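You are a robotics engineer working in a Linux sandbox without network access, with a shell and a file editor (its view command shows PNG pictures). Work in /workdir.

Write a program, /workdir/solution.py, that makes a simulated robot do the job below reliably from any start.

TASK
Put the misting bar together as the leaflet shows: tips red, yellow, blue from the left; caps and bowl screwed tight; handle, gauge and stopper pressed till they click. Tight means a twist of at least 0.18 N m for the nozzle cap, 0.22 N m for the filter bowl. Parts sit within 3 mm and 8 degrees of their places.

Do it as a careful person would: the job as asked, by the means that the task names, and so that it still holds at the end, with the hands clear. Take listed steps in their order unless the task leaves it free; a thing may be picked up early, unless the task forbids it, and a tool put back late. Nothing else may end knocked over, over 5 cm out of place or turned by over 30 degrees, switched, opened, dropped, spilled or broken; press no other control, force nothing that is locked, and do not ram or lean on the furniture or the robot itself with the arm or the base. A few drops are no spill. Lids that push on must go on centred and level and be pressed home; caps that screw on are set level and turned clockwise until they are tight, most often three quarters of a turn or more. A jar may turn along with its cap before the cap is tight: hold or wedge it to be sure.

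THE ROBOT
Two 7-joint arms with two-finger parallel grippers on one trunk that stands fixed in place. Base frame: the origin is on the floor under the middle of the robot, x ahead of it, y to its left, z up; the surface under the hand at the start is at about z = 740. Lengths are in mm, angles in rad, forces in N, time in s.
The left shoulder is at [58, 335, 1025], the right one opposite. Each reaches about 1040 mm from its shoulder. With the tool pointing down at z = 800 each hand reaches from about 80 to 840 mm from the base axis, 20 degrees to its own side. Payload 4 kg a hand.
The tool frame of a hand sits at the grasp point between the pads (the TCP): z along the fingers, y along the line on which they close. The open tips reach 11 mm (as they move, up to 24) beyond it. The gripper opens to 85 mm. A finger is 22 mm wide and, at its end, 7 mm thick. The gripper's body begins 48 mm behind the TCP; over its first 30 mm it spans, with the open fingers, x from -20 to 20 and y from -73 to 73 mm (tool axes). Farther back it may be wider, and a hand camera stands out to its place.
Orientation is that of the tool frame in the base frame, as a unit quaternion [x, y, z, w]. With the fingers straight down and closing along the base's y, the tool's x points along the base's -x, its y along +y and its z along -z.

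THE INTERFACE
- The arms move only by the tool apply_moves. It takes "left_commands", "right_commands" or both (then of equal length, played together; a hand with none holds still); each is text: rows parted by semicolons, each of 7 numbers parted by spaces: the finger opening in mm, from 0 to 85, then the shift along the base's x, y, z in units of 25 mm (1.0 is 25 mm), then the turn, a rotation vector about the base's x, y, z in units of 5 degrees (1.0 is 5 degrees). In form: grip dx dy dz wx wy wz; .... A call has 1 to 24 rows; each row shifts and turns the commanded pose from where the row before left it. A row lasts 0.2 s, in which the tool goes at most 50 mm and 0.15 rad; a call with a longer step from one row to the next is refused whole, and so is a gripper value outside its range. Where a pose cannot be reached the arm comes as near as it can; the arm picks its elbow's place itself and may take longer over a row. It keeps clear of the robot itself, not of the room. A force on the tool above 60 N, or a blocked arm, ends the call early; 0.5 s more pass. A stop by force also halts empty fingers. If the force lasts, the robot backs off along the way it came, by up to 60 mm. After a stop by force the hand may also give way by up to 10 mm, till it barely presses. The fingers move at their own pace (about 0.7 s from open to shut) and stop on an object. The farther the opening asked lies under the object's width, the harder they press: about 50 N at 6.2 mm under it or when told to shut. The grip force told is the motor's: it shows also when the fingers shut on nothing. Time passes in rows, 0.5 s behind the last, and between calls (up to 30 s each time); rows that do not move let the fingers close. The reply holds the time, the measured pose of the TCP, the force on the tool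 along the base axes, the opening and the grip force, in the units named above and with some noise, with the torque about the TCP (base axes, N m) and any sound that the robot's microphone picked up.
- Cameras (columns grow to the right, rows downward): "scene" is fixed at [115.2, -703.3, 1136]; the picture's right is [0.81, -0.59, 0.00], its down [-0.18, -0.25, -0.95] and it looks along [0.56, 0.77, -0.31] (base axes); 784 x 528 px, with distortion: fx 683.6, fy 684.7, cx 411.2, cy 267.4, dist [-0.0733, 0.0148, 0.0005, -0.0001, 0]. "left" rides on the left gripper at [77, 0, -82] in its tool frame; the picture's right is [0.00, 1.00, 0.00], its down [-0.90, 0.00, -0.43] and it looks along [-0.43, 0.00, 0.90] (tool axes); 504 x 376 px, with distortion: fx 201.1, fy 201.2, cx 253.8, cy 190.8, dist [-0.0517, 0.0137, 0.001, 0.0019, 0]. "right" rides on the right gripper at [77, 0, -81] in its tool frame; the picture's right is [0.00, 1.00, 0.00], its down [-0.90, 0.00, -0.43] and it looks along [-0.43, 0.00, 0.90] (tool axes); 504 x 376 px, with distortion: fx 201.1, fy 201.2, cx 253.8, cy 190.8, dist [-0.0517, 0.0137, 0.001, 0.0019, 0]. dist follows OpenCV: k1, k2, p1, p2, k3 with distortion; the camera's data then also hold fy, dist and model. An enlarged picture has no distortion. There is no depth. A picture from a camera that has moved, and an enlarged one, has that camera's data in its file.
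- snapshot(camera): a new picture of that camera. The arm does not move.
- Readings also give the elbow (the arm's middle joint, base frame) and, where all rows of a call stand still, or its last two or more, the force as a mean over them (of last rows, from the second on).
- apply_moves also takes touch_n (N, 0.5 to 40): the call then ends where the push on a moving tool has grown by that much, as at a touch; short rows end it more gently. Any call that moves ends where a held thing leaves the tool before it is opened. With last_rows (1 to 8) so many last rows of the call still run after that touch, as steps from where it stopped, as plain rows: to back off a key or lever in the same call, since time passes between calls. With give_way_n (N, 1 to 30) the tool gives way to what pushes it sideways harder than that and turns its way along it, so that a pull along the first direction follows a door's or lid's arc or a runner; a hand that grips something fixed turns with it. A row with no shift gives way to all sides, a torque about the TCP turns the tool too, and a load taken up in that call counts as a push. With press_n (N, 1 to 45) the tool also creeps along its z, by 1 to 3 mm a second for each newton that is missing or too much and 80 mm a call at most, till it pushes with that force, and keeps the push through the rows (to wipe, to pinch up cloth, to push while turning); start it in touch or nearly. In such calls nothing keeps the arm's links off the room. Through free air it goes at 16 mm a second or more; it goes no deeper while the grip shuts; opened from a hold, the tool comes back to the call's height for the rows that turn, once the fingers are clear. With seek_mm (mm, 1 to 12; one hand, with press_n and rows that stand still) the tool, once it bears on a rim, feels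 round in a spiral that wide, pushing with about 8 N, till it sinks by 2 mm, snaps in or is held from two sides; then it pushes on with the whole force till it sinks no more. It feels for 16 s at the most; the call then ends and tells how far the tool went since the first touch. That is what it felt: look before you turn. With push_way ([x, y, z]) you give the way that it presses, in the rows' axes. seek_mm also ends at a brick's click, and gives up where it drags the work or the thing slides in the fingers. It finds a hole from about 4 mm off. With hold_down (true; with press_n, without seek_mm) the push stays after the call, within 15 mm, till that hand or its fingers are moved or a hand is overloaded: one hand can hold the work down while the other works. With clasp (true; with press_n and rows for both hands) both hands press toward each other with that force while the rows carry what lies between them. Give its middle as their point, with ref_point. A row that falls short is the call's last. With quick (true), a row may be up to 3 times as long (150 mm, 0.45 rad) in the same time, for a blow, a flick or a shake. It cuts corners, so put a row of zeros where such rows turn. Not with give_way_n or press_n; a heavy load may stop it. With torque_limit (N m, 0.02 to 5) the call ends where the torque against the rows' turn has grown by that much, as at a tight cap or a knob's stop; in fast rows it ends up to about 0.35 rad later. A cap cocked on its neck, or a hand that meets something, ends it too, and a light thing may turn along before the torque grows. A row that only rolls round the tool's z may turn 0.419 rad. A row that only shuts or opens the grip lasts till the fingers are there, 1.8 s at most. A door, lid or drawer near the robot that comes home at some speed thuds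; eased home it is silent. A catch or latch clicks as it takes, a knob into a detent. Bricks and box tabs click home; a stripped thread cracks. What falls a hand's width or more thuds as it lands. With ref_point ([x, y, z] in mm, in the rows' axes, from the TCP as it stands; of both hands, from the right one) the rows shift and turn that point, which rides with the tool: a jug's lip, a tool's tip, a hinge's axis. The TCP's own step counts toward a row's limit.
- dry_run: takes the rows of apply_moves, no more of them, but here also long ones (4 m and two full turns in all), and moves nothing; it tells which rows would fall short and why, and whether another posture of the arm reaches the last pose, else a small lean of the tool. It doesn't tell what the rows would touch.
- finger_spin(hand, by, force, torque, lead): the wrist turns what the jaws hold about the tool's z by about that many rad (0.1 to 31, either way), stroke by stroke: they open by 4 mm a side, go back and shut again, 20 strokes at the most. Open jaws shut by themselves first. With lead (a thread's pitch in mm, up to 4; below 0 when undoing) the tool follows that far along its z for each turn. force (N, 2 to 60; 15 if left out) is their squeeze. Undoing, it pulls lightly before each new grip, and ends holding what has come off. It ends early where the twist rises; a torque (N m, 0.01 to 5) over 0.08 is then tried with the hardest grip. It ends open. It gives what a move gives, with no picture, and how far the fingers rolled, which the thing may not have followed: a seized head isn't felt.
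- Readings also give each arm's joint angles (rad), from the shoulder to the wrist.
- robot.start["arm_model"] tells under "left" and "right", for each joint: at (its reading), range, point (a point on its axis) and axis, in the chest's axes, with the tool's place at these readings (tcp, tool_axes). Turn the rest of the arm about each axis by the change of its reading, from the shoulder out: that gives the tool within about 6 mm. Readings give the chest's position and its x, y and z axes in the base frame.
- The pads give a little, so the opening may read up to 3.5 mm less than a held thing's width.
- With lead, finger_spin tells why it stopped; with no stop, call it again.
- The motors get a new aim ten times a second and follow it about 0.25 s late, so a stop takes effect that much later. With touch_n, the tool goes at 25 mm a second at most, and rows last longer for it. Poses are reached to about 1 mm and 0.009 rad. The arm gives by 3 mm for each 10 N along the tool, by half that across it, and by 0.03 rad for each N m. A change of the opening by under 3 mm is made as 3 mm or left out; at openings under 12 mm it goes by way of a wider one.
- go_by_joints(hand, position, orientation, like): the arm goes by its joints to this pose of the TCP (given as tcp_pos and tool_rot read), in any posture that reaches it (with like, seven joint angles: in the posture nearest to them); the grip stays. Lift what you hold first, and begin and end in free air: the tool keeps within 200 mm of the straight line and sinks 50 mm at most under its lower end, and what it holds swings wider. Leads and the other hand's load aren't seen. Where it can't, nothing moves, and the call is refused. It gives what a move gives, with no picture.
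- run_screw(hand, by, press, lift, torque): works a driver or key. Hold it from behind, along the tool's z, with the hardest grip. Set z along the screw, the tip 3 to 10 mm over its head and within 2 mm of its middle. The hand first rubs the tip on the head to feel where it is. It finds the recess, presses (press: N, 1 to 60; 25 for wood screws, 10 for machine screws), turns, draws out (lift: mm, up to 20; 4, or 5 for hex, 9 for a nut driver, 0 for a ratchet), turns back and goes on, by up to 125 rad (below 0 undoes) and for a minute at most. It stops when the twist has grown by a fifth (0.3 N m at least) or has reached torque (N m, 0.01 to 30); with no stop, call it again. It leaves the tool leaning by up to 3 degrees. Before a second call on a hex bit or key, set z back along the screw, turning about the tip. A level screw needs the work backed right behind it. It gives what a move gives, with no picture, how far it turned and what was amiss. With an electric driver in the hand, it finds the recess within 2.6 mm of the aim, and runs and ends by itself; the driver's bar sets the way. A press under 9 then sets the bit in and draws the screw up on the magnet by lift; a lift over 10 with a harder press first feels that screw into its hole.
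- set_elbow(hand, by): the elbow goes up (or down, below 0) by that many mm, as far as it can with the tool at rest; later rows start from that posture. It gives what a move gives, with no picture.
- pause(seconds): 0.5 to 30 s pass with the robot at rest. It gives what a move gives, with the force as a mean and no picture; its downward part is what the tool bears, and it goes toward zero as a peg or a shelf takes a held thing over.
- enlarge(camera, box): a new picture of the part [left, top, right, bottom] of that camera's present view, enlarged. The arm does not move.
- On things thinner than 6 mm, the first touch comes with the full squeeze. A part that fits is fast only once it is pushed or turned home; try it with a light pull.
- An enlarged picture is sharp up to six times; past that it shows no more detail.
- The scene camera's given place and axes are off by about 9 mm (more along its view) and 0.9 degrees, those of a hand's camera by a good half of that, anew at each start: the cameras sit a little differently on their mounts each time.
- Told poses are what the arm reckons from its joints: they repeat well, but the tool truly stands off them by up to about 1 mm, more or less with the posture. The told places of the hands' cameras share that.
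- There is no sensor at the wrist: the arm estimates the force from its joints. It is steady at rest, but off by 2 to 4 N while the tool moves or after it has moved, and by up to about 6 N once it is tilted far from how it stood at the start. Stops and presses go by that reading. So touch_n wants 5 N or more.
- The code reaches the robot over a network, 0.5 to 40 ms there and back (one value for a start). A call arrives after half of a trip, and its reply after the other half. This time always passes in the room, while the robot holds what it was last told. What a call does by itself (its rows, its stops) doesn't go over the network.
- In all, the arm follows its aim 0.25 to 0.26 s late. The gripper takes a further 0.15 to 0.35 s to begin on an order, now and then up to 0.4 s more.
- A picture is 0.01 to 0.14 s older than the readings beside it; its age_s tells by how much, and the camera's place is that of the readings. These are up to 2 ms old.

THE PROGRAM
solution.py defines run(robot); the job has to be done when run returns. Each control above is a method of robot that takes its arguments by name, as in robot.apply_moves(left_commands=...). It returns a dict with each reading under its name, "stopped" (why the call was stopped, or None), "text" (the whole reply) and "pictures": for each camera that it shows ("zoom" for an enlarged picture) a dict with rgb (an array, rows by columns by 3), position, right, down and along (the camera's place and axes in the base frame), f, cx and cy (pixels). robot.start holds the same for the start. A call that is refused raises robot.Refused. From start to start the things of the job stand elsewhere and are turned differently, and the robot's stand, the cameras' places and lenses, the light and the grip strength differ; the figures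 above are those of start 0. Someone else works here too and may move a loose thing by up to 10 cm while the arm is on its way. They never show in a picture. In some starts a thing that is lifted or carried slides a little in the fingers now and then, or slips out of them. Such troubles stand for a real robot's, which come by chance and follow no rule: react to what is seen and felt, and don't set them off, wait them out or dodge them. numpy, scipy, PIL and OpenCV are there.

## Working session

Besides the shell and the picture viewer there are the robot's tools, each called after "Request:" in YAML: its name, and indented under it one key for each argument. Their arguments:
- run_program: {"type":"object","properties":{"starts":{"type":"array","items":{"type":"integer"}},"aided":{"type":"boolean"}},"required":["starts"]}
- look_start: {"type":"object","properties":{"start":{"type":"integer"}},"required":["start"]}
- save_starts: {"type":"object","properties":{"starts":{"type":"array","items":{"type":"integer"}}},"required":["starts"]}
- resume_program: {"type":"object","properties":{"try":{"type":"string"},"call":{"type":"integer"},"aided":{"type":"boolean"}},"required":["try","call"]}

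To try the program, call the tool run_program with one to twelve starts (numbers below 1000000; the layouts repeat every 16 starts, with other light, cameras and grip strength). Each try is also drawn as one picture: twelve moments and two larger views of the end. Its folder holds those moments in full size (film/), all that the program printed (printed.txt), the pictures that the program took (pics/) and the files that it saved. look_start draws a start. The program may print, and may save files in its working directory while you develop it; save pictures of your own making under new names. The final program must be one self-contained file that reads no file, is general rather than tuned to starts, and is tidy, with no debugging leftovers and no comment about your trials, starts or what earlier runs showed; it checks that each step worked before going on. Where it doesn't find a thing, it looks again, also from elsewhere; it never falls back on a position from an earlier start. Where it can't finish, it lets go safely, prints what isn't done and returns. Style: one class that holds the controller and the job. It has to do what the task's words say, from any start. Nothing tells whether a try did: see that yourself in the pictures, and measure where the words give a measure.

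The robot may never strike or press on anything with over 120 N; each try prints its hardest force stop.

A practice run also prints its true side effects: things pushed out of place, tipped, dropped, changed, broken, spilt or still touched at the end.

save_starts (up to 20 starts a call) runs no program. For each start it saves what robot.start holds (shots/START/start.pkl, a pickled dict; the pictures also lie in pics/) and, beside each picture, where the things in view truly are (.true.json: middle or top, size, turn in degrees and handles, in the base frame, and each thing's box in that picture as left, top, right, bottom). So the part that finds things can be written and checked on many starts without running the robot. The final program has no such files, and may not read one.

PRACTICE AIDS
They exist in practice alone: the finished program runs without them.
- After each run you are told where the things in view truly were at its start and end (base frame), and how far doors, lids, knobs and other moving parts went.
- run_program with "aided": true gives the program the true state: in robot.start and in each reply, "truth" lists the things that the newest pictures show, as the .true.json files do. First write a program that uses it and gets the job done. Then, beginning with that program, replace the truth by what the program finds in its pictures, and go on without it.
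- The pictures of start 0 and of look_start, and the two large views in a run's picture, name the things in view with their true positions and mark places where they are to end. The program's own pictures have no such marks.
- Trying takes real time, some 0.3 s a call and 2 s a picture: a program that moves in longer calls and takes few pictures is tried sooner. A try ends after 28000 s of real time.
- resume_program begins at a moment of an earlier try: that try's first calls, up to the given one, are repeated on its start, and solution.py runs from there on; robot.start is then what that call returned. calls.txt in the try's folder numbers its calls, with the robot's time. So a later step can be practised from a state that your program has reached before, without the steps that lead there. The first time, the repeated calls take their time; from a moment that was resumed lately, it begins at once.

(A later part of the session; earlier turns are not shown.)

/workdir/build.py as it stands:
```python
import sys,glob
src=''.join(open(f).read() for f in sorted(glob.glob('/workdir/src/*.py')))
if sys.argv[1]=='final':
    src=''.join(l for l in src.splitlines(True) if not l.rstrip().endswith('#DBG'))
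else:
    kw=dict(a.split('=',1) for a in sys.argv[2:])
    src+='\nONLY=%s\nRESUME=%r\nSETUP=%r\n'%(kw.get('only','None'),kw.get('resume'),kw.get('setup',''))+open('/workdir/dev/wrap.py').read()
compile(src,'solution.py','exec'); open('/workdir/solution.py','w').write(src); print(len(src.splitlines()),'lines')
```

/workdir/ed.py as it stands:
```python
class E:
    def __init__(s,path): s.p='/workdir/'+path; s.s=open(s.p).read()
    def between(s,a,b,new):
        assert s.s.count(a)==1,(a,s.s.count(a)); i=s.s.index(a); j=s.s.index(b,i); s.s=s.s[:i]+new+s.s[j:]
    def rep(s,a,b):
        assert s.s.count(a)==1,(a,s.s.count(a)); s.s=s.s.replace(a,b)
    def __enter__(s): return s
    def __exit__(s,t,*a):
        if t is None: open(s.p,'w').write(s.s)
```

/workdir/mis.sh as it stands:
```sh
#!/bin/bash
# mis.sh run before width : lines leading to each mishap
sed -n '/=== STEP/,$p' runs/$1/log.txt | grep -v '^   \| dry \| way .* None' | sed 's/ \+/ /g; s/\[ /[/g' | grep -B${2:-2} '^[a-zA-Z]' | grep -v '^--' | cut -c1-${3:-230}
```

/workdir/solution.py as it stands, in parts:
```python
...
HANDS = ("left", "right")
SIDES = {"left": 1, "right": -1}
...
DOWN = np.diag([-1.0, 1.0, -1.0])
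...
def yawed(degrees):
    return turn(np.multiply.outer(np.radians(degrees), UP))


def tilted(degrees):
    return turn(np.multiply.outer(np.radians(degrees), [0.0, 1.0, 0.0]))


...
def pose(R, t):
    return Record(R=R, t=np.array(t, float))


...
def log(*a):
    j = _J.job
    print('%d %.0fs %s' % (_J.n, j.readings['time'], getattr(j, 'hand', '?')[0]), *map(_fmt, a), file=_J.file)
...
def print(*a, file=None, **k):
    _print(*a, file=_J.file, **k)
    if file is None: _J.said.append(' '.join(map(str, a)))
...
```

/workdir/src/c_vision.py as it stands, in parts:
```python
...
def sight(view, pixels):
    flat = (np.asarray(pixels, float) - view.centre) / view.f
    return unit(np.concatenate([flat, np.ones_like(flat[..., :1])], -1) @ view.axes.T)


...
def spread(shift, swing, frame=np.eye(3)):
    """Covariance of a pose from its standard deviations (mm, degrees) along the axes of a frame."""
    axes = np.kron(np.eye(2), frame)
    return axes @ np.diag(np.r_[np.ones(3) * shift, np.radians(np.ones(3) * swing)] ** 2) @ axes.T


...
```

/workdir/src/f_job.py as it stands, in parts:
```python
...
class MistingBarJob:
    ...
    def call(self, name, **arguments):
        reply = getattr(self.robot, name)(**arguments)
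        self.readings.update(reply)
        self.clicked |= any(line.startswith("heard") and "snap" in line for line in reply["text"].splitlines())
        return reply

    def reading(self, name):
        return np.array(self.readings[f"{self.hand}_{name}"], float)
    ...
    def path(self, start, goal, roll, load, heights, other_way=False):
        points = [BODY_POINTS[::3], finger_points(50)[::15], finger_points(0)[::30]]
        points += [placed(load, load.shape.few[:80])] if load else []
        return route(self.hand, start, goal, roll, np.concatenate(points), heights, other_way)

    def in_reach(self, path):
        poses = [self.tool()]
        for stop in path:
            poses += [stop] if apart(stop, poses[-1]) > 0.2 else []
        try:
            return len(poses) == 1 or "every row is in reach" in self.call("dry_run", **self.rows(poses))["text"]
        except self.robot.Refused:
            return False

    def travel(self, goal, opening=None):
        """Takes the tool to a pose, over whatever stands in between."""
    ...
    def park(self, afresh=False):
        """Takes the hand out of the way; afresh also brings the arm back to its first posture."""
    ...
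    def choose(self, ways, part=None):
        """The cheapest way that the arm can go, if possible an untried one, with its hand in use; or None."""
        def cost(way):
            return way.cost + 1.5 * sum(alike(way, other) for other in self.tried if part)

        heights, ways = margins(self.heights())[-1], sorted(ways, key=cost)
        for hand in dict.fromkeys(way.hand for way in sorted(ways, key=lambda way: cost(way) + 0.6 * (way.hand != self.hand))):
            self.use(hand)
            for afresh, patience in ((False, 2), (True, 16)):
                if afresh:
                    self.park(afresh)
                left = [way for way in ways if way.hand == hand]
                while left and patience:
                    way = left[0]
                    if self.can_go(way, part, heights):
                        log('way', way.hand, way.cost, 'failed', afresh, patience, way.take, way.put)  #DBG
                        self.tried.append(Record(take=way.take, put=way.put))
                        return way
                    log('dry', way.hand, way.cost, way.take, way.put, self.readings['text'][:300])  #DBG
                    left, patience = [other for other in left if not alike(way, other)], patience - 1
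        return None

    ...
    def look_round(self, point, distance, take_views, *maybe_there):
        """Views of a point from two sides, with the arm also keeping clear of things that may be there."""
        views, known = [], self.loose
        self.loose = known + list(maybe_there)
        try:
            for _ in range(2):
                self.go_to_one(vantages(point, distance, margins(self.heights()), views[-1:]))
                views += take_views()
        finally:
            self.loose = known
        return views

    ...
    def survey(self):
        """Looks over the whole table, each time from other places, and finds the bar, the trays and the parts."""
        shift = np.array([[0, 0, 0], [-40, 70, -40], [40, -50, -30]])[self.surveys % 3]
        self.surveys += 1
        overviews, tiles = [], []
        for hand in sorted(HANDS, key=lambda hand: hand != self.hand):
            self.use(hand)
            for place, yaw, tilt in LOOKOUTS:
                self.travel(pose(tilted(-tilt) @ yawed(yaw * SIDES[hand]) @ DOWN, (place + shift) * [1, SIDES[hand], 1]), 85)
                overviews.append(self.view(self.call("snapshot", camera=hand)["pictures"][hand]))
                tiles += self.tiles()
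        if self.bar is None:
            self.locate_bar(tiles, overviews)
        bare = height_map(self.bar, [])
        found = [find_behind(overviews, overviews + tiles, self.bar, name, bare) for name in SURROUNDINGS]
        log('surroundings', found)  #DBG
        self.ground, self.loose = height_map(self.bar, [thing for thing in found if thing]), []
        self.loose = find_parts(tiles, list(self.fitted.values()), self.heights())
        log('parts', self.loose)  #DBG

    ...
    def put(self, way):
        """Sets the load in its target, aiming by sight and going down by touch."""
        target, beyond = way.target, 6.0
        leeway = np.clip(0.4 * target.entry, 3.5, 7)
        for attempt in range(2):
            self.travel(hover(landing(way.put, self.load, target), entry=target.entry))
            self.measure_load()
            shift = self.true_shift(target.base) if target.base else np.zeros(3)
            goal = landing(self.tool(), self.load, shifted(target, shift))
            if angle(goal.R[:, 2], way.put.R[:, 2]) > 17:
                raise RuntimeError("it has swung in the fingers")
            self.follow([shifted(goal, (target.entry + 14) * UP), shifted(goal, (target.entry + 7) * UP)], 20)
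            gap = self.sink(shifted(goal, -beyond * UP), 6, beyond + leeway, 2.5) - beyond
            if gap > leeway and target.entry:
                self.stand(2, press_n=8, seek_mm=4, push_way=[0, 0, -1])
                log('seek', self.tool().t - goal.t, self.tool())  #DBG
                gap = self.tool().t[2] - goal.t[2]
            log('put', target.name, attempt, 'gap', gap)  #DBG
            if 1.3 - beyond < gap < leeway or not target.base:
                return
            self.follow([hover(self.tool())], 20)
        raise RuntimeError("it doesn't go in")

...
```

```bash
cd /workdir && cat src/f_job.py | sed -n 420,650p; sed -n 1,25p src/c_vision.py; sed -n 186,200p src/c_vision.py; cat dev/wrap.py
```

```text
            if angle(goal.R[:, 2], way.put.R[:, 2]) > 17:
                raise RuntimeError("it has swung in the fingers")
            self.follow([shifted(goal, (target.entry + 14) * UP), shifted(goal, (target.entry + 7) * UP)], 20)
            gap = self.sink(shifted(goal, -beyond * UP), 6, beyond + leeway, 2.5) - beyond
            if gap > leeway and target.entry:
                self.stand(2, press_n=8, seek_mm=4, push_way=[0, 0, -1])
                log('seek', self.tool().t - goal.t, self.tool())  #DBG
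                gap = self.tool().t[2] - goal.t[2]
            log('put', target.name, attempt, 'gap', gap)  #DBG
            if 1.3 - beyond < gap < leeway or not target.base:
                return
            self.follow([hover(self.tool())], 20)
        raise RuntimeError("it doesn't go in")

    def carry_clear(self, way):
        """Takes the load over the open table, or else back to where it came from, turned as it was taken."""
        for spot in (free_spot(self.heights()), way.take.t):
            with suppress(RuntimeError):
                return self.travel(hover(pose(way.take.R, np.r_[spot[:2], way.take.t[2]])))

    def move(self, part, way):
        """Carries a part to the way's target."""
        self.take(part, way)
        try:
            self.put(way)
        except RuntimeError:
            if self.load:
                self.carry_clear(way)
            raise
        self.let_go(way.grip, way.target)
        if way.target.base is None:
            spot = middle(way.target)
            self.loose.append(resting(part.name, way.target.R, spot, self.ground[cells(spot)]))

    def lay_ring_flat(self, ring, seat):
        """Takes the ring by its wall to a level place, where the fingers can get inside it."""
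        maps = margins(self.heights(ring))
        way = self.choose(transfers(ring, ring_stops(ring, seat, maps), maps, ring_pinches()), ring)
        self.move(*((ring, way) if way else self.plan_to_make_room(ring)))

    def raise_ring(self, ring, seat):
        """Tips the ring on its post, where it lies too snug to be taken by its wall."""
        way = self.go_to_one(ring_presses(ring, seat, margins(self.heights(ring))), ring, 55)
        seen, press = self.confirm(ring, way.take)
        self.grip(0)
        self.follow([shifted(press, 16 * UP), shifted(press, 11 * UP)], 20)
        self.sink(press, 7, 2, 1.2)
        self.follow([shifted(self.tool(), 3 * unit((press.t - seen.t) * [1, 1, 0]) + 15 * UP), hover(press)], 15)
        self.grip(55)
        view, heights = self.look(middle(seen), 75), self.heights(seen)
        tipped = shifted(way.outcome, seen.t - ring.t)
        options = [fit_part(guess, [view], heights, spread([3, 3, 0.8], [4, 4, 0.1]), (4, 3, 2, 1.2, 1))
                   for guess in (sweep([tipped], [view], flat_shifts(4, 1), heights)[0], seen)]
        best = max(options, key=lambda option: option.score)
        best.leaning = True
        log('tipped', options)  #DBG
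        self.replace(seen, best)

    def bring(self, seat):
        """Gets a part one step nearer to a seat; tells whether it may now be on it."""
        if self.lost_at is not None and np.linalg.norm((self.lost_at - seat.t)[:2]) < 45:
            self.lost_at = None
            return True
        parts = self.parts_for(seat)
        if seat.name == "ring" and is_on_post(parts[0]):
            self.raise_ring(parts[0], seat)
        elif seat.name == "ring" and (parts[0].leaning or not is_level(parts[0])):
            self.lay_ring_flat(parts[0], seat)
        else:
            part, way = self.plan(parts, seat)
            self.move(part, way)
            return way.target.base is not None
        return False

    def check(self, step):
        """Sees that a fitted part sits in its place; if not, it counts as loose again."""
        seat = self.fitted[step]
        part = self.inspect(seat)
        if part and is_seated(part, seat):
            return
        del self.fitted[step]
        self.done.discard(step)
        if part:
            self.loose.append(part)
            raise RuntimeError(f"the {seat.name} sits askew")
        self.look_for_lost(seat.t)
        raise RuntimeError(f"the {seat.name} isn't in its place")

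    def check_after_drop(self):
        """Sees that a falling part has knocked off none of those that sit loosely on the bar."""
        uppermost = {where: (name, where) for name, where in STEPS if (name, where) in self.done}
        for step in uppermost.values():
            if step[0] not in FASTENED and np.linalg.norm((self.fitted[step].t - self.dropped_at)[:2]) < 110:
                self.check(step)
        self.dropped_at = None

    def free_the_hand(self):
        """Sets down what the hand may still hold, and lifts it clear."""
        with suppress(RuntimeError):
            if self.load:
                self.sink(shifted(self.tool(), (TABLE - self.tool().t[2]) * UP), 7, 0, 6)
        with suppress(RuntimeError):
            if self.load:
                self.lost_at = placed(self.tool(), middle(self.load))
                self.let_go(self.load.grip)
            elif self.reading("grip_force") > 5 and self.reading("opening") > 3:
                self.lost_at = self.tool().t
                self.grip(min(self.reading("opening") + OPEN_BY + 3, 85))
            self.follow([raised(self.hand, self.tool(), TABLE + 170)], 20)

    def twist_by(self, degrees, stride, rest=0, **options):
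        """Turns the tool clockwise about the vertical; tells how far it got."""
        count, start = int(abs(degrees) / stride) + 1, self.tool()
        poses = [pose(R @ start.R, start.t) for R in yawed(np.linspace(0, -degrees, count + 1))]
        self.call("apply_moves", **self.rows(poses + poses[-1:] * rest), **options)
        return degrees / 2 + wrapped(heading(start.R[:, 0]) - heading(self.tool().R[:, 0]) - degrees / 2)

    def felt_twist(self, count):
        """The twist that the arm reads, as a mean over small turns."""
        twists = []
        for _ in range(count):
            self.twist_by(3, 4, rest=2)
            twists.append(self.reading("ft_torque")[2])
        log('twists', str(np.round(twists, 2).tolist()), self.reading('grip_force'))  #DBG
        return np.mean(twists)

    def screw(self, seat):
        """Turns a part down its thread, stroke by stroke, until it resists with more than the twist asked for."""
        (needed, squeeze), width = THREADS[seat.name], KINDS[seat.name].grips[0][0]
        top = seat.t + seat.shape.bounds[2, 1] * UP
        grips = pose(yawed(BEARINGS) @ DOWN, np.tile(top + (tip_reach(width) - 18) * UP, (len(BEARINGS), 1)))
        way = self.go_to_one(visits(grips, width + 14, margins(self.heights(seat))), seat, width + 14)
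        centre, turned, twist_felt = way.take.t + self.true_shift(seat), 0.0, 0.0
        while twist_felt < 1.15 * needed and turned < 2 * THREAD_TURN:
            self.twist_by(SIDES[self.hand] * (180 - self.roll()) - STROKE / 2 - 25, 22)
            sunk = THREAD_DEPTH * min(turned / THREAD_TURN, 1)
            self.follow([pose(yawed(swing_and_yaw(self.tool().R)[1]) @ DOWN, centre - sunk * UP)], 12)
            self.grip(squeeze)
            if not self.holds(width):
                raise RuntimeError("it isn't on its thread")
            wanted = np.clip(THREAD_TURN + 15 - turned, 45, STROKE)
            stroke = self.twist_by(wanted, 13, press_n=4, torque_limit=0.45)
            turned += max(stroke, 30)
            log('stroke', wanted, stroke, turned, self.tool().t, self.reading('ft_torque'), self.roll())  #DBG
            if turned > THREAD_TURN or stroke < wanted - 10:
                self.twist_by(8, 2)
                twist_felt = self.felt_twist(6)
                self.grip(width + 14)
                twist_felt -= self.felt_twist(6)
                log('twist', twist_felt)  #DBG
            self.grip(width + 14)
        self.follow([hover(self.tool(), seat)], 20)
        if twist_felt < 1.15 * needed:
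            raise RuntimeError("it doesn't get tight")
        seat.t = seat.base.t + (KINDS[seat.name].seat - THREAD_DEPTH) * UP

    def click(self, seat):
        """Presses on a part with the closed fingers, each time harder, until it has clicked."""
        top = seat.t + CLICKS[seat.name] * UP
        turns = seat.R @ yawed([0, 180] if seat.name == "handle" else BEARINGS) @ DOWN
        R = (turn(np.radians([0, -10, -20])[:, None] * seat.R[:, 1])[:, None] @ turns).reshape(-1, 3, 3)
        presses = pose(R, top - tip_reach(0) * R[:, :, 2])
        ways = visits(presses, 0, margins(self.heights(seat)), angle(R[:, :, 2], -UP) / 4)
        press = shifted(self.go_to_one(ways, seat, 0).take, self.true_shift(seat))
        for force, deeper in ((30, 0), (45, 0), (45, 3)):
            if not self.clicked:
                self.follow([shifted(press, 20 * UP), shifted(press, 12 * UP)], 20)
                self.sink(shifted(press, -4 * UP), 7, 7, 2.5)
                self.stand(6, press_n=force, push_way=[0, 0, -1])
                log('pressed', force, self.clicked, self.tool().t - press.t, self.reading('contact_force'))  #DBG
                levels = np.r_[np.linspace(0, -deeper, 4), np.linspace(-deeper, force, 6)]
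                self.call("apply_moves", **self.rows([shifted(press, level * UP) for level in levels]))
        self.follow([shifted(press, 15 * UP), hover(press, seat)], 15)
        if not self.clicked:
            raise RuntimeError("it doesn't click")
        self.grip(55)

    def advance(self, step):
        """Takes a step of the leaflet further, if all goes well to its end."""
        name, where = step
        if self.dropped_at is not None:
            self.check_after_drop()
        if step not in self.fitted:
            seat = seat_of(self.bar, name, where)
            if name.endswith("tip"):
                seat.base = self.fitted["strainer", where]
            if not self.bring(seat):
                return
            self.fitted[step] = seat
        self.check(step)
        if name in FASTENED:
            (self.screw if name in THREADS else self.click)(self.fitted[step])
            self.check(step)
        self.done.add(step)

    def run(self):
        for self.hand in HANDS:
            self.park()
        for _ in range(3):
            if self.bar is None:
                with suppress(RuntimeError, self.robot.Refused):
                    self.survey()
        self.work()

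    def work(self):
        attempts, last = dict.fromkeys(STEPS, ATTEMPTS * bool(self.bar)), None
        while True:
            firsts = {where: (name, where) for name, where in STEPS[::-1] if (name, where) not in self.done}
            step = next((step for step in STEPS if step in firsts.values() and attempts[step]), None)
            if step is None:
                break
            if step != last:
                last, self.tried, self.clicked = step, [], False
            attempts[step] -= 1
            try:
                self.advance(step)
            except (RuntimeError, self.robot.Refused) as mishap:
                print(f"{step[0]} for {step[1]}: {mishap}")
                self.free_the_hand()
        with suppress(self.robot.Refused):
            self.park()
        left = [f"{name} at {where}" for name, where in STEPS if (name, where) not in self.done]
        print("Not done: " + ", ".join(left) if left else "The misting bar is complete.")


def run(robot):
    MistingBarJob(robot).run()
# ---------------------------------------------------------------- pictures

SIGHT_STEPS = np.geomspace(4, 260, 20)[:, None]


def project(view, points):
    local = (points - view.eye) @ view.axes
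    return view.centre + view.f * local[..., :2] / np.maximum(local[..., 2:], 1.0)


def sight(view, pixels):
    flat = (np.asarray(pixels, float) - view.centre) / view.f
    return unit(np.concatenate([flat, np.ones_like(flat[..., :1])], -1) @ view.axes.T)


def at_height(view, pixels, z):
    way = sight(view, pixels)
    return view.eye + way * ((z - view.eye[2]) / np.minimum(way[..., 2], -0.05))[..., None]


def pixels_per_mm(view, point):
    return view.f / max((point - view.eye) @ view.axes[:, 2], 1.0)


def in_frame(view, pixels):
    weights = np.array([shown ** 2 for _, shown in marks])
    result.evidence = weights.sum()
    result.score = weights @ [score[0] for score, _ in marks] / max(weights.sum(), 0.1)
    return result


def spread(shift, swing, frame=np.eye(3)):
    """Covariance of a pose from its standard deviations (mm, degrees) along the axes of a frame."""
    axes = np.kron(np.eye(2), frame)
    return axes @ np.diag(np.r_[np.ones(3) * shift, np.radians(np.ones(3) * swing)] ** 2) @ axes.T


def make(name, shape, R, t):
    return Record(name=name, shape=shape, R=R, t=np.array(t, float), score=0.0, leaning=False)


# ======================= development wrapper
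import os, sys, pickle, time, traceback
np.set_printoptions(precision=1, suppress=True, linewidth=200)
_J = Record(job=None, n=0, truth=[], file=None, metas=[], t0=time.time())
_TN = {'strainer': 'nozzle strainer', 'cap': 'nozzle cap', 'ring': 'sealing ring', 'cartridge': 'filter cartridge', 'bowl': 'filter bowl', 'handle': 'valve handle', 'stopper': 'drain stopper', 'gauge': 'pressure gauge'}
def _fmt(a):
    if isinstance(a, Record):
        if hasattr(a, 'shape') and hasattr(a, 'name'):
            c = middle(a); s = '<%s %s t%.0f h%.0f s%.2f' % (a.name, c, angle(a.R[:, 2], UP), heading(a.R[:, 0]), getattr(a, 'score', 0))
            T = [t for t in _J.truth if t['name'] == _TN.get(a.name, a.name.replace(' tip', ' spray tip'))]
            if T and a.name in KINDS and a.shape.span == KINDS[a.name].shape.span:
                t = min(T, key=lambda t: np.linalg.norm(c - t['centre'])); s += ' |err%s t%d y%d' % (c - t['centre'], t['tilt'], t['yaw'])
            return s + '>'
        return '(%s sl%.0f@%.0f yaw%.0f)' % (a.t, angle(a.R[:, 2], -UP), heading(a.R[:, 2]), swing_and_yaw(a.R)[1]) if a.R[2, 2] < .99 else '(%s h%.2f)' % (a.t, heading(a.R[:, 0]))
    if isinstance(a, dict): return str({k: (v[:3], np.degrees(v[3:]).round(2).tolist()) for k, v in a.items()})
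    if isinstance(a, list): return '[' + ('\n      ' if len(a) > 2 else ' ').join(map(_fmt, a)) + ']'
    if isinstance(a, float): return '%.2f' % a
    return str(a)
def log(*a):
    j = _J.job
    print('%d %.0fs %s' % (_J.n, j.readings['time'], getattr(j, 'hand', '?')[0]), *map(_fmt, a), file=_J.file)
class Dev(MistingBarJob):
    def call(self, name, **kw):
        _J.n += 1
        try: r = MistingBarJob.call(self, name, **kw)
        except self.robot.Refused as e:
            log('REFUSED', name, str(e)[:300]); raise
        if r.get('truth') is not None and name in ('snapshot', 'enlarge'):
            names = {(t['name'], *t['centre']) for t in r['truth']}
            _J.truth = (_J.truth if _J.keep else []) + r['truth']
        extra = [l for l in r['text'].split('\n') if l.startswith('heard') or 'out of reach' in l]
        if name != 'dry_run' and (r['stopped'] and 'as much as was asked' not in r['stopped'] or extra): log('  !', name, (r['stopped'] or '')[:90], str(extra)[:250], self.tool())
        return r
    def view(self, picture):
        v = MistingBarJob.view(self, picture); v.n = _J.n
        _J.metas.append(dict(n=_J.n, hand=v.hand, tool=v.tool, blockers=v.blockers, mount=self.mounts[v.hand], gains=self.gains[v.hand], truth=self.readings.get('truth'), joints=v.joints,
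                             pic={k: x for k, x in picture.items() if k != 'rgb'}, load=self.load and (self.load.name, self.load.R, self.load.t)))
        return v
    def survey(self):
        _J.keep = True; _J.truth = []; log('SURVEY')
        try: MistingBarJob.survey(self)
        finally: _J.keep = False
    def snapshot_state(self, tag):
        light = lambda t: (t.name, t.R, t.t, getattr(t, 'leaning', False))
        st = dict(n=_J.n, hand=self.hand, openings=self.openings, mounts=self.mounts, gains=self.gains, surveys=self.surveys, bar=self.bar, ground=(self.ground * 20).astype(np.uint16),
                  loose=[light(t) for t in self.loose], fitted={k: light(t) for k, t in self.fitted.items()}, done=self.done, lost_at=self.lost_at,
                  first={h: Record(**{k: x for k, x in vars(v).items() if k not in ('soft', 'tones')}) for h, v in self.first_views.items()})
        import gzip
        with gzip.open('state%04d.pkl.gz' % _J.n, 'wb', 1) as f: pickle.dump(st, f)
        pickle.dump(_J.metas, open('metas.pkl', 'wb'))
    def restore(self, robot, path):
        import gzip
        st = pickle.load(gzip.open(path)); self.robot, self.readings, self.load = robot, dict(robot.start), None
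        def heavy(n, R, t, l):
            p = make(n, KINDS[n].shape, R, t); p.leaning = l; return p
        for k in ('hand', 'openings', 'mounts', 'gains', 'surveys', 'bar', 'done', 'lost_at'): setattr(self, k, st[k])
        self.ground = st['ground'].astype(np.float32) / 20; self.loose = [heavy(*t) for t in st['loose']]; self.fitted = {k: heavy(*t) for k, t in st['fitted'].items()}
        self.done, self.dropped_at, self.tried, self.clicked = set(self.done), None, [], False
        self.first_views = st['first']; _J.n = st['n']
        for v in self.first_views.values(): v.soft = np.zeros((376, 504, 3), np.uint16)
    def advance(self, step):
        if ONLY and not set(step) & set(ONLY[_J.start % len(ONLY)]): return
        if step != getattr(_J, 'step', None):
            _J.step = step; self.snapshot_state(step); log('=== STEP', *step, 'real %.0f cpu %.0f' % (time.time() - _J.t0, time.process_time()))
        try: MistingBarJob.advance(self, step)
        except (RuntimeError, self.robot.Refused): raise
        except Exception:
            log('CRASH', traceback.format_exc()); raise RuntimeError('CRASH ' + traceback.format_exc()[-150:])
def lost(job, name, at, hand='left'):
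    job.loose = [p for p in job.loose if p.name != name]; job.lost_at = np.array(at, float); job.hand = hand
    for h in HANDS: job.openings[h] = float(np.clip(job.readings[h + '_opening'], 0, 85))
_print = print
def print(*a, file=None, **k):
    _print(*a, file=_J.file, **k)
    if file is None: _J.said.append(' '.join(map(str, a)))
def run(robot):
    _J.file = open('log.txt', 'w', buffering=1); _J.keep = False; _J.said = []; _J.start = int(os.getcwd().split('start')[-1].split('_')[0])
    job = _J.job = Dev.__new__(Dev)
    try:
        if RESUME: job.restore(robot, RESUME); exec(SETUP, globals(), dict(job=job, self=job)); job.work()
        else: job.__init__(robot); job.run()
    except Exception:
        log('CRASH', traceback.format_exc()); _J.said.append(traceback.format_exc()[-400:])
    pickle.dump(_J.metas, open('metas.pkl', 'wb')); log('END real %.0f cpu %.0f' % (time.time() - _J.t0, time.process_time()))
    _print('%d mishaps; %s' % (len(_J.said) - 1, _J.said[-1][:400] if not ONLY else ''))
```

```bash
cd /workdir && cp -r src src_bak_$(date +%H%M) && cat > /tmp/e1.py <<'EOF'
import sys; sys.path.insert(0,'/workdir')
from ed import E
with E('src/c_vision.py') as e:
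    e.between('def sight(view, pixels):','def pixels_per_mm','')
    e.rep('''def spread(shift, swing, frame=np.eye(3)):
    """Covariance of a pose from its standard deviations (mm, degrees) along the axes of a frame."""
    axes = np.kron(np.eye(2), frame)
    return axes @ np.diag(np.r_[np.ones(3) * shift, np.radians(np.ones(3) * swing)] ** 2) @ axes.T
''','''def spread(shift, swing):
    """Covariance of a pose from its standard deviations in mm and degrees."""
    return np.diag(np.r_[np.ones(3) * shift, np.radians(np.ones(3) * swing)] ** 2)
''')
with E('src/f_job.py') as e:
    e.rep('''        for hand in dict.fromkeys(way.hand for way in sorted(ways, key=lambda way: cost(way) + 0.6 * (way.hand != self.hand))):
''','''        preferred = sorted(ways, key=lambda way: cost(way) + 0.6 * (way.hand != self.hand))
        for hand in dict.fromkeys(way.hand for way in preferred):
''')
    e.rep('''                self.travel(pose(tilted(-tilt) @ yawed(yaw * SIDES[hand]) @ DOWN, (place + shift) * [1, SIDES[hand], 1]), 85)
''','''                R = tilted(-tilt) @ yawed(yaw * SIDES[hand]) @ DOWN
                self.travel(pose(R, (place + shift) * [1, SIDES[hand], 1]), 85)
''')
EOF
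python3 /tmp/e1.py && python3 build.py final && awk 'length>120 {print FILENAME": "FNR": "length}' solution.py; grep -n "log(\|DBG\|open(" solution.py
cat > /tmp/unused.py <<'EOF'
import ast,builtins,collections
src=open('/workdir/solution.py').read(); t=ast.parse(src)
loads=collections.Counter(n.id for n in ast.walk(t) if isinstance(n,ast.Name) and isinstance(n.ctx,ast.Load))
attrs=collections.Counter(n.attr for n in ast.walk(t) if isinstance(n,ast.Attribute) and isinstance(n.ctx,ast.Load))
top=set()
for n in t.body:
    if isinstance(n,(ast.FunctionDef,ast.ClassDef)): top.add(n.name)
    elif isinstance(n,ast.Assign):
        for x in n.targets:
            for y in ast.walk(x):
                if isinstance(y,ast.Name): top.add(y.id)
    elif isinstance(n,(ast.Import,ast.ImportFrom)):
        for a in n.names: top.add(a.asname or a.name)
print('unused top',[n for n in top if not loads[n]])
for c in t.body:
    if isinstance(c,ast.ClassDef):
        print(c.name,'unused methods',[m.name for m in c.body if isinstance(m,ast.FunctionDef) and not attrs[m.name]])
import symtable
def walk(s):
    for c in s.get_children():
        for sym in c.get_symbols():
            if sym.is_global() and sym.get_name() not in top and not hasattr(builtins,sym.get_name()): print('undefined',c.get_name(),sym.get_name())
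        walk(c)
walk(symtable.symtable(src,'s','exec'))
for f in ast.walk(t):
    if isinstance(f,ast.FunctionDef):
        L={n.id for n in ast.walk(f) if isinstance(n,ast.Name) and isinstance(n.ctx,ast.Load)}
        S={n.id for n in ast.walk(f) if isinstance(n,ast.Name) and isinstance(n.ctx,ast.Store)}|{a.arg for a in f.args.args}
        u=[s for s in S-L if s!='_']
        if u: print('unused local',f.name,u)
kw=collections.Counter(k.arg for n in ast.walk(t) if isinstance(n,ast.Call) and getattr(n.func,'id','')=='Record' for k in n.keywords if k.arg)
st=collections.Counter(n.attr for n in ast.walk(t) if isinstance(n,ast.Attribute) and isinstance(n.ctx,ast.Store))
print('unused fields',[k for k in list(kw)+list(st) if not attrs[k]])
EOF
python3 /tmp/unused.py; sed -n 1,40p solution.py
```

```text
1847 lines
unused top []
MistingBarJob unused methods ['__init__']
unused local put ['attempt']
unused fields []
"""Puts the misting bar together: finds the parts with the hand cameras and fits them in the leaflet's order.

Lengths are in mm, angles in degrees unless they are joint angles, and all poses are in the base frame.
"""
from contextlib import suppress
from functools import lru_cache
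from types import SimpleNamespace as Record

import cv2
import numpy as np
from scipy.optimize import least_squares
from scipy.spatial.transform import Rotation

HANDS = ("left", "right")
SIDES = {"left": 1, "right": -1}
TABLE = 740.0
UP = np.array([0.0, 0.0, 1.0])
DOWN = np.diag([-1.0, 1.0, -1.0])
MAP_ORIGIN, MAP_SIZE = np.array([100.0, -850.0]), (1200, 1750)


# ---------------------------------------------------------------- geometry

def unit(v):
    v = np.asarray(v, float)
    return v / np.maximum(np.linalg.norm(v, axis=-1, keepdims=True), 1e-12)


def turn(vector):
    return Rotation.from_rotvec(vector).as_matrix()


def yawed(degrees):
    return turn(np.multiply.outer(np.radians(degrees), UP))


def tilted(degrees):
    return turn(np.multiply.outer(np.radians(degrees), [0.0, 1.0, 0.0]))
```

```bash
cd /workdir && cat > /tmp/e2.py <<'EOF'
import sys; sys.path.insert(0,'/workdir')
from ed import E
with E('src/f_job.py') as e:
    e.rep('''        reply = getattr(self.robot, name)(**arguments)
''','''        try:
            reply = getattr(self.robot, name)(**arguments)
        except self.robot.Refused as refusal:
            log('REFUSED', name, str(refusal)[:300])  #DBG
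            raise RuntimeError(f"the robot refused {name}") from refusal
''')
    e.rep('''        except self.robot.Refused:
            return False
''','''        except RuntimeError:
            return False
''')
    e.rep('for attempt in range(2):','for _ in range(2):')
    e.rep("log('put', target.name, attempt, 'gap', gap)","log('put', target.name, _, 'gap', gap)")
    e.rep('''        for self.hand in HANDS:
            self.park()
        for _ in range(3):
            if self.bar is None:
                with suppress(RuntimeError, self.robot.Refused):
                    self.survey()
''','''        for self.hand in HANDS:
            with suppress(RuntimeError):
                self.park()
        while self.bar is None and self.surveys < 3:
            with suppress(RuntimeError, ValueError):
                self.survey()
''')
    e.rep("except (RuntimeError, self.robot.Refused) as mishap:","except (RuntimeError, ValueError) as mishap:")
    e.rep('''        with suppress(self.robot.Refused):
            self.park()
''','''        with suppress(RuntimeError):
            self.park()
''')
EOF
python3 /tmp/e2.py && python3 build.py final && python3 /tmp/unused.py && grep -n Refused solution.py; python3 build.py dev; df -h /workdir | tail -1; nproc
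```

```text
1850 lines
unused top []
MistingBarJob unused methods ['__init__']
unused fields []
1257:        except self.robot.Refused as refusal:
1963 lines
/dev/vda        252G  3.4G   78G   5% /
2
```

Request:
run_program:
  starts: [4807,4802]
  aided: true

```text
start 4807: the program ran to its end; ended at 1012 s after 728 calls; force stops 0; side effects: none; picture: runs/026_start4807/film.png
truly, at the start (base frame, mm): nozzle strainer middle [481.0, -168.0, 754.0], turned 133.0 degrees; nozzle strainer middle [776.0, -134.0, 754.0], turned 10.0 degrees; nozzle strainer middle [652.0, -160.0, 754.0], turned -41.0 degrees; red spray tip middle [677.0, -322.0, 752.0], turned -8.0 degrees; yellow spray tip middle [760.0, -178.0, 752.0], turned -115.0 degrees; blue spray tip middle [582.0, -401.0, 752.0], turned -90.0 degrees; sealing ring middle [703.0, 148.0, 776.0], turned -85.0 degrees; filter cartridge middle [369.0, 254.0, 769.0], turned 44.0 degrees; nozzle cap middle [380.0, -364.0, 752.0], turned 37.0 degrees; nozzle cap middle [496.0, -353.0, 752.0], turned 122.0 degrees; nozzle cap middle [671.0, -490.0, 752.0], turned -44.0 degrees; filter bowl middle [429.0, 53.0, 764.0], turned 23.0 degrees; valve handle middle [563.0, 259.0, 749.0], turned 55.0 degrees; pressure gauge middle [792.0, -26.0, 761.0], turned 121.0 degrees; drain stopper middle [506.0, -252.0, 747.0], turned 156.0 degrees; green spray tip middle [718.0, -283.0, 770.0], turned -85.0 degrees
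truly, at the end (base frame, mm): red spray tip middle [598.0, -121.0, 822.0], turned 3.0 degrees; yellow spray tip middle [605.0, -196.0, 822.0], turned -126.0 degrees; blue spray tip middle [612.0, -271.0, 822.0], turned -102.0 degrees; sealing ring middle [578.0, 92.0, 798.0], turned -88.0 degrees; filter cartridge middle [578.0, 93.0, 837.0], turned 48.0 degrees; nozzle cap middle [612.0, -271.0, 810.0], turned 13.0 degrees; nozzle cap middle [605.0, -196.0, 810.0], turned 108.0 degrees; nozzle cap middle [598.0, -122.0, 810.0], turned -20.0 degrees; filter bowl middle [579.0, 92.0, 838.0], turned -24.0 degrees; valve handle middle [585.0, 18.0, 804.0], turned 97.0 degrees; pressure gauge middle [592.0, -49.0, 809.0], turned -84.0 degrees; drain stopper middle [618.0, -332.0, 804.0], turned -80.0 degrees
1 mishaps; The misting bar is complete.

start 4802: the program ran to its end; ended at 1007 s after 677 calls; force stops 0; side effects: none; picture: runs/026_start4802/film.png
truly, at the start (base frame, mm): nozzle strainer middle [440.0, -307.0, 754.0], turned -132.0 degrees; nozzle strainer middle [457.0, -539.0, 754.0], turned -168.0 degrees; nozzle strainer middle [772.0, -212.0, 754.0], turned 126.0 degrees; red spray tip middle [760.0, -424.0, 748.0], turned 82.0 degrees; yellow spray tip middle [765.0, -341.0, 752.0], turned -142.0 degrees; blue spray tip middle [665.0, -525.0, 752.0], turned 88.0 degrees; sealing ring middle [754.0, 4.0, 776.0], turned -91.0 degrees; filter cartridge middle [493.0, 52.0, 769.0], turned 114.0 degrees; nozzle cap middle [468.0, -199.0, 752.0], turned -59.0 degrees; nozzle cap middle [537.0, -427.0, 752.0], turned 3.0 degrees; nozzle cap middle [735.0, -506.0, 752.0], turned -162.0 degrees; filter bowl middle [541.0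, 242.0, 764.0], turned 55.0 degrees; valve handle middle [648.0, -186.0, 749.0], turned 172.0 degrees; pressure gauge middle [662.0, -91.0, 761.0], turned 170.0 degrees; drain stopper middle [701.0, -238.0, 747.0], turned 136.0 degrees; green spray tip middle [632.0, -347.0, 770.0], turned -99.0 degrees
truly, at the end (base frame, mm): nozzle strainer middle [568.0, -225.0, 802.0], turned -145.0 degrees; nozzle strainer middle [555.0, -299.0, 802.0], turned 40.0 degrees; red spray tip middle [581.0, -152.0, 822.0], turned -111.0 degrees; yellow spray tip middle [568.0, -225.0, 822.0], turned -142.0 degrees; blue spray tip middle [555.0, -299.0, 822.0], turned 112.0 degrees; sealing ring middle [618.0, 60.0, 798.0], turned 23.0 degrees; filter cartridge middle [617.0, 60.0, 837.0], turned 134.0 degrees; nozzle cap middle [567.0, -226.0, 810.0], turned -105.0 degrees; nozzle cap middle [580.0, -152.0, 810.0], turned 13.0 degrees; nozzle cap middle [554.0, -300.0, 810.0], turned -128.0 degrees; filter bowl middle [618.0, 60.0, 838.0], turned -10.0 degrees; valve handle middle [605.0, -14.0, 804.0], turned 80.0 degrees; pressure gauge middle [593.0, -80.0, 809.0], turned -99.0 degrees; drain stopper middle [544.0, -360.0, 804.0], turned -100.0 degrees; green spray tip middle [632.0, -347.0, 770.0], turned -99.0 degrees
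1 mishaps; The misting bar is complete.
```

View /workdir/runs/026_start4807/film.png

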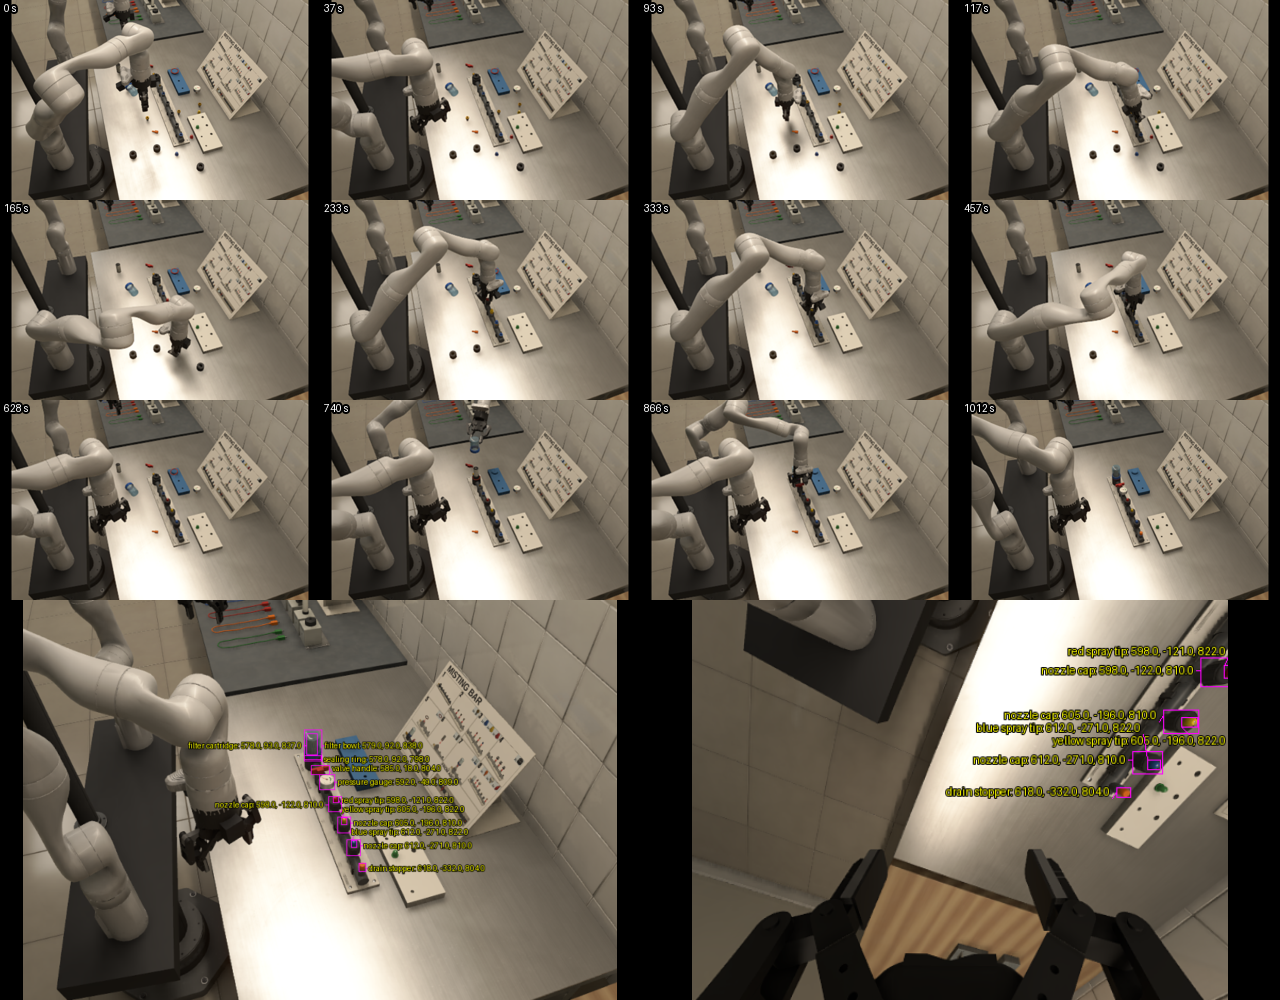

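```bash
cd /workdir; for r in 026_start4807 026_start4802; do echo == $r; ./mis.sh $r 6 220; grep -h "pressed\|twist \|heard" runs/$r/log.txt | cut -c1-200; done
```

```text
== 026_start4807
417 597s l tipped [<ring [698.2 143.5 774.4] t20 h46 s0.86 |err[0.2 -0.5 0.4] t20 y-88> <ring [701.8 146.1 775.6] t2 h0 s0.50 |err[3.8 2.1 1.6] t20 y-88>]
418 597s l way left 4.96 failed False 2 ([707. 154.6 804.3] sl13@32 yaw135) ([644.5 194.4 769.2] sl8@-120 yaw150)
421 601s l confirm <ring [698.2 143.5 774.4] t20 h46 s0.86 |err[0.2 -0.5 0.4] t20 y-88> <ring [698.1 143.1 774.5] t20 h46 s0.81 |err[0.1 -0.9 0.5] t20 y-88>
422 604s l sink 3.19 [0.3 0.2 2.8]
423 606s l gripped True 7.70 7.6 40.2 [-0.4 -0.7 -0.9]
424 607s l ! apply_moves stopped in row 3 (left hand): the held thing left the tool; the commanded pose is now the [] ([707.5 153.5 815.5] sl13@32 yaw135)
ring for filter: the part slipped out of the fingers
713 987s r seated <stopper [617.5 -331.7 805. ] t0 h5 s0.00 |err[-0.5 -0.7 0. ] t0 y-80> <stopper [617.8 -332. 806.4] t0 h5 s0.91 |err[-0.2 -1. 1.4] t0 y-80> 0.84 True
718 994s r base stopper [-0. 0.7 0. ] 0.87 1.00
720 998s r sink 4.06 [-1.8 2.5 0.9]
721 999s r ! apply_moves ['heard: snap'] ([618. -331.2 843.7] sl0@-5 yaw80)
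721 999s r pressed 30 True [0.5 -0.2 -1.5] [-14.1 0.7 31.7]
725 1004s r seated <stopper [617.5 -331.7 805. ] t0 h5 s0.00 |err[-0.5 0.3 1. ] t0 y-80> <stopper [617.4 -332.2 805.9] t1 h5 s0.89 |err[-0.6 -0.2 1.9] t0 y-80> 0.84 True
The misting bar is complete.
241 293s r twist 0.39
302 410s r twist 0.11
321 434s r twist 0.19
340 457s r twist 0.50
402 575s r twist 0.40
611 845s l twist 0.34
637 874s l   ! apply_moves  ['heard: snap'] ([586.   17.4 833.6] sl0@3 yaw96)
637 874s l pressed 30 True [ 0.9  0.  -0.9] [-8.7  5.3 29.9]
667 919s r   ! apply_moves  ['heard: snap'] ([591.  -47.9 854. ] sl1@16 yaw110)
667 919s r pressed 30 True [-0.1  0.1 -1.2] [-11.4  -5.9  30.4]
721 999s r   ! apply_moves  ['heard: snap'] ([ 618.  -331.2  843.7] sl0@-5 yaw80)
721 999s r pressed 30 True [ 0.5 -0.2 -1.5] [-14.1   0.7  31.7]
== 026_start4802
116 110s r sink 7.43 [-1.2 0.8 1.2]
116 110s r put strainer 0 gap 1.43
119 113s r seated <strainer [568.1 -225.4 801.9] t0 h-10 s0.00 |err[0.1 -0.4 -0.1] t0 y-143> <strainer [568.3 -225.1 802.3] t3 h-10 s0.81 |err[0.3 -0.1 0.3] t0 y-143> 0.82 True
119 113s r === STEP strainer nozzle 3 real 215 cpu 30
120 113s r way right 1.36 failed False 2 ([773.9 -211.3 786. ] sl14@-16 yaw165) ([555.5 -299.7 834.4] sl15@5 yaw-175)
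123 116s r confirm <strainer [773.1 -211.2 753.5] t1 h0 s0.80 |err[61.1 -20.2 6.5] t79 y-161> <strainer [777.5 -204.9 753.5] t1 h0 s0.12 |err[65.5 -13.9 6.5] t79 y-161>
strainer for nozzle 3: it isn't where it was
658 978s r base stopper [-0.8 -0. 0. ] 0.84 1.00
660 982s r sink 4.16 [-0.1 0.2 1.7]
661 984s r ! apply_moves ['heard: snap'] ([544.9 -359.1 843.9] sl1@14 yaw80)
661 984s r pressed 30 True [1.1 -0.3 -1.3] [-9.3 1.1 30.2]
665 989s r seated <stopper [544.6 -358.8 805. ] t0 h-10 s0.00 |err[0.6 1.2 1. ] t0 y-100> <stopper [543.7 -359.2 803.5] t10 h-10 s0.78 |err[-0.3 0.8 -0.5] t0 y-100> 0.71 False
674 1000s r perched <stopper [544.6 -360.3 807. ] t0 h-10 s0.95 |err[0.6 -0.3 3. ] t0 y-100> True
The misting bar is complete.
289 363s r twist 0.32
350 479s r twist 0.15
369 502s r twist 0.45
431 620s r twist 0.49
551 817s l twist 0.41
590 888s r   ! apply_moves  ['heard: snap'] ([606.2 -14.2 833.1] sl0@-5 yaw-100)
590 888s r pressed 30 True [ 0.5  0.1 -1.4] [-11.1  -5.7  29.9]
617 922s r   ! apply_moves  ['heard: snap'] ([593.9 -79.  854. ] sl0@85 yaw-10)
617 922s r pressed 30 True [-0.3  0.4 -1.2] [-9.8 -4.7 31.1]
661 984s r   ! apply_moves  ['heard: snap'] ([ 544.9 -359.1  843.9] sl1@14 yaw80)
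661 984s r pressed 30 True [ 1.1 -0.3 -1.3] [-9.3  1.1 30.2]
```

```bash
cd /workdir && python3 build.py final && grep -n "log(\|DBG\|open(\|truth" solution.py; cp solution.py final_v1.py; python3 -c "print([(50000+k*1601,(50000+k*1601)%16) for k in range(16)])"
```

```text
1850 lines
[(50000, 0), (51601, 1), (53202, 2), (54803, 3), (56404, 4), (58005, 5), (59606, 6), (61207, 7), (62808, 8), (64409, 9), (66010, 10), (67611, 11), (69212, 12), (70813, 13), (72414, 14), (74015, 15)]
```

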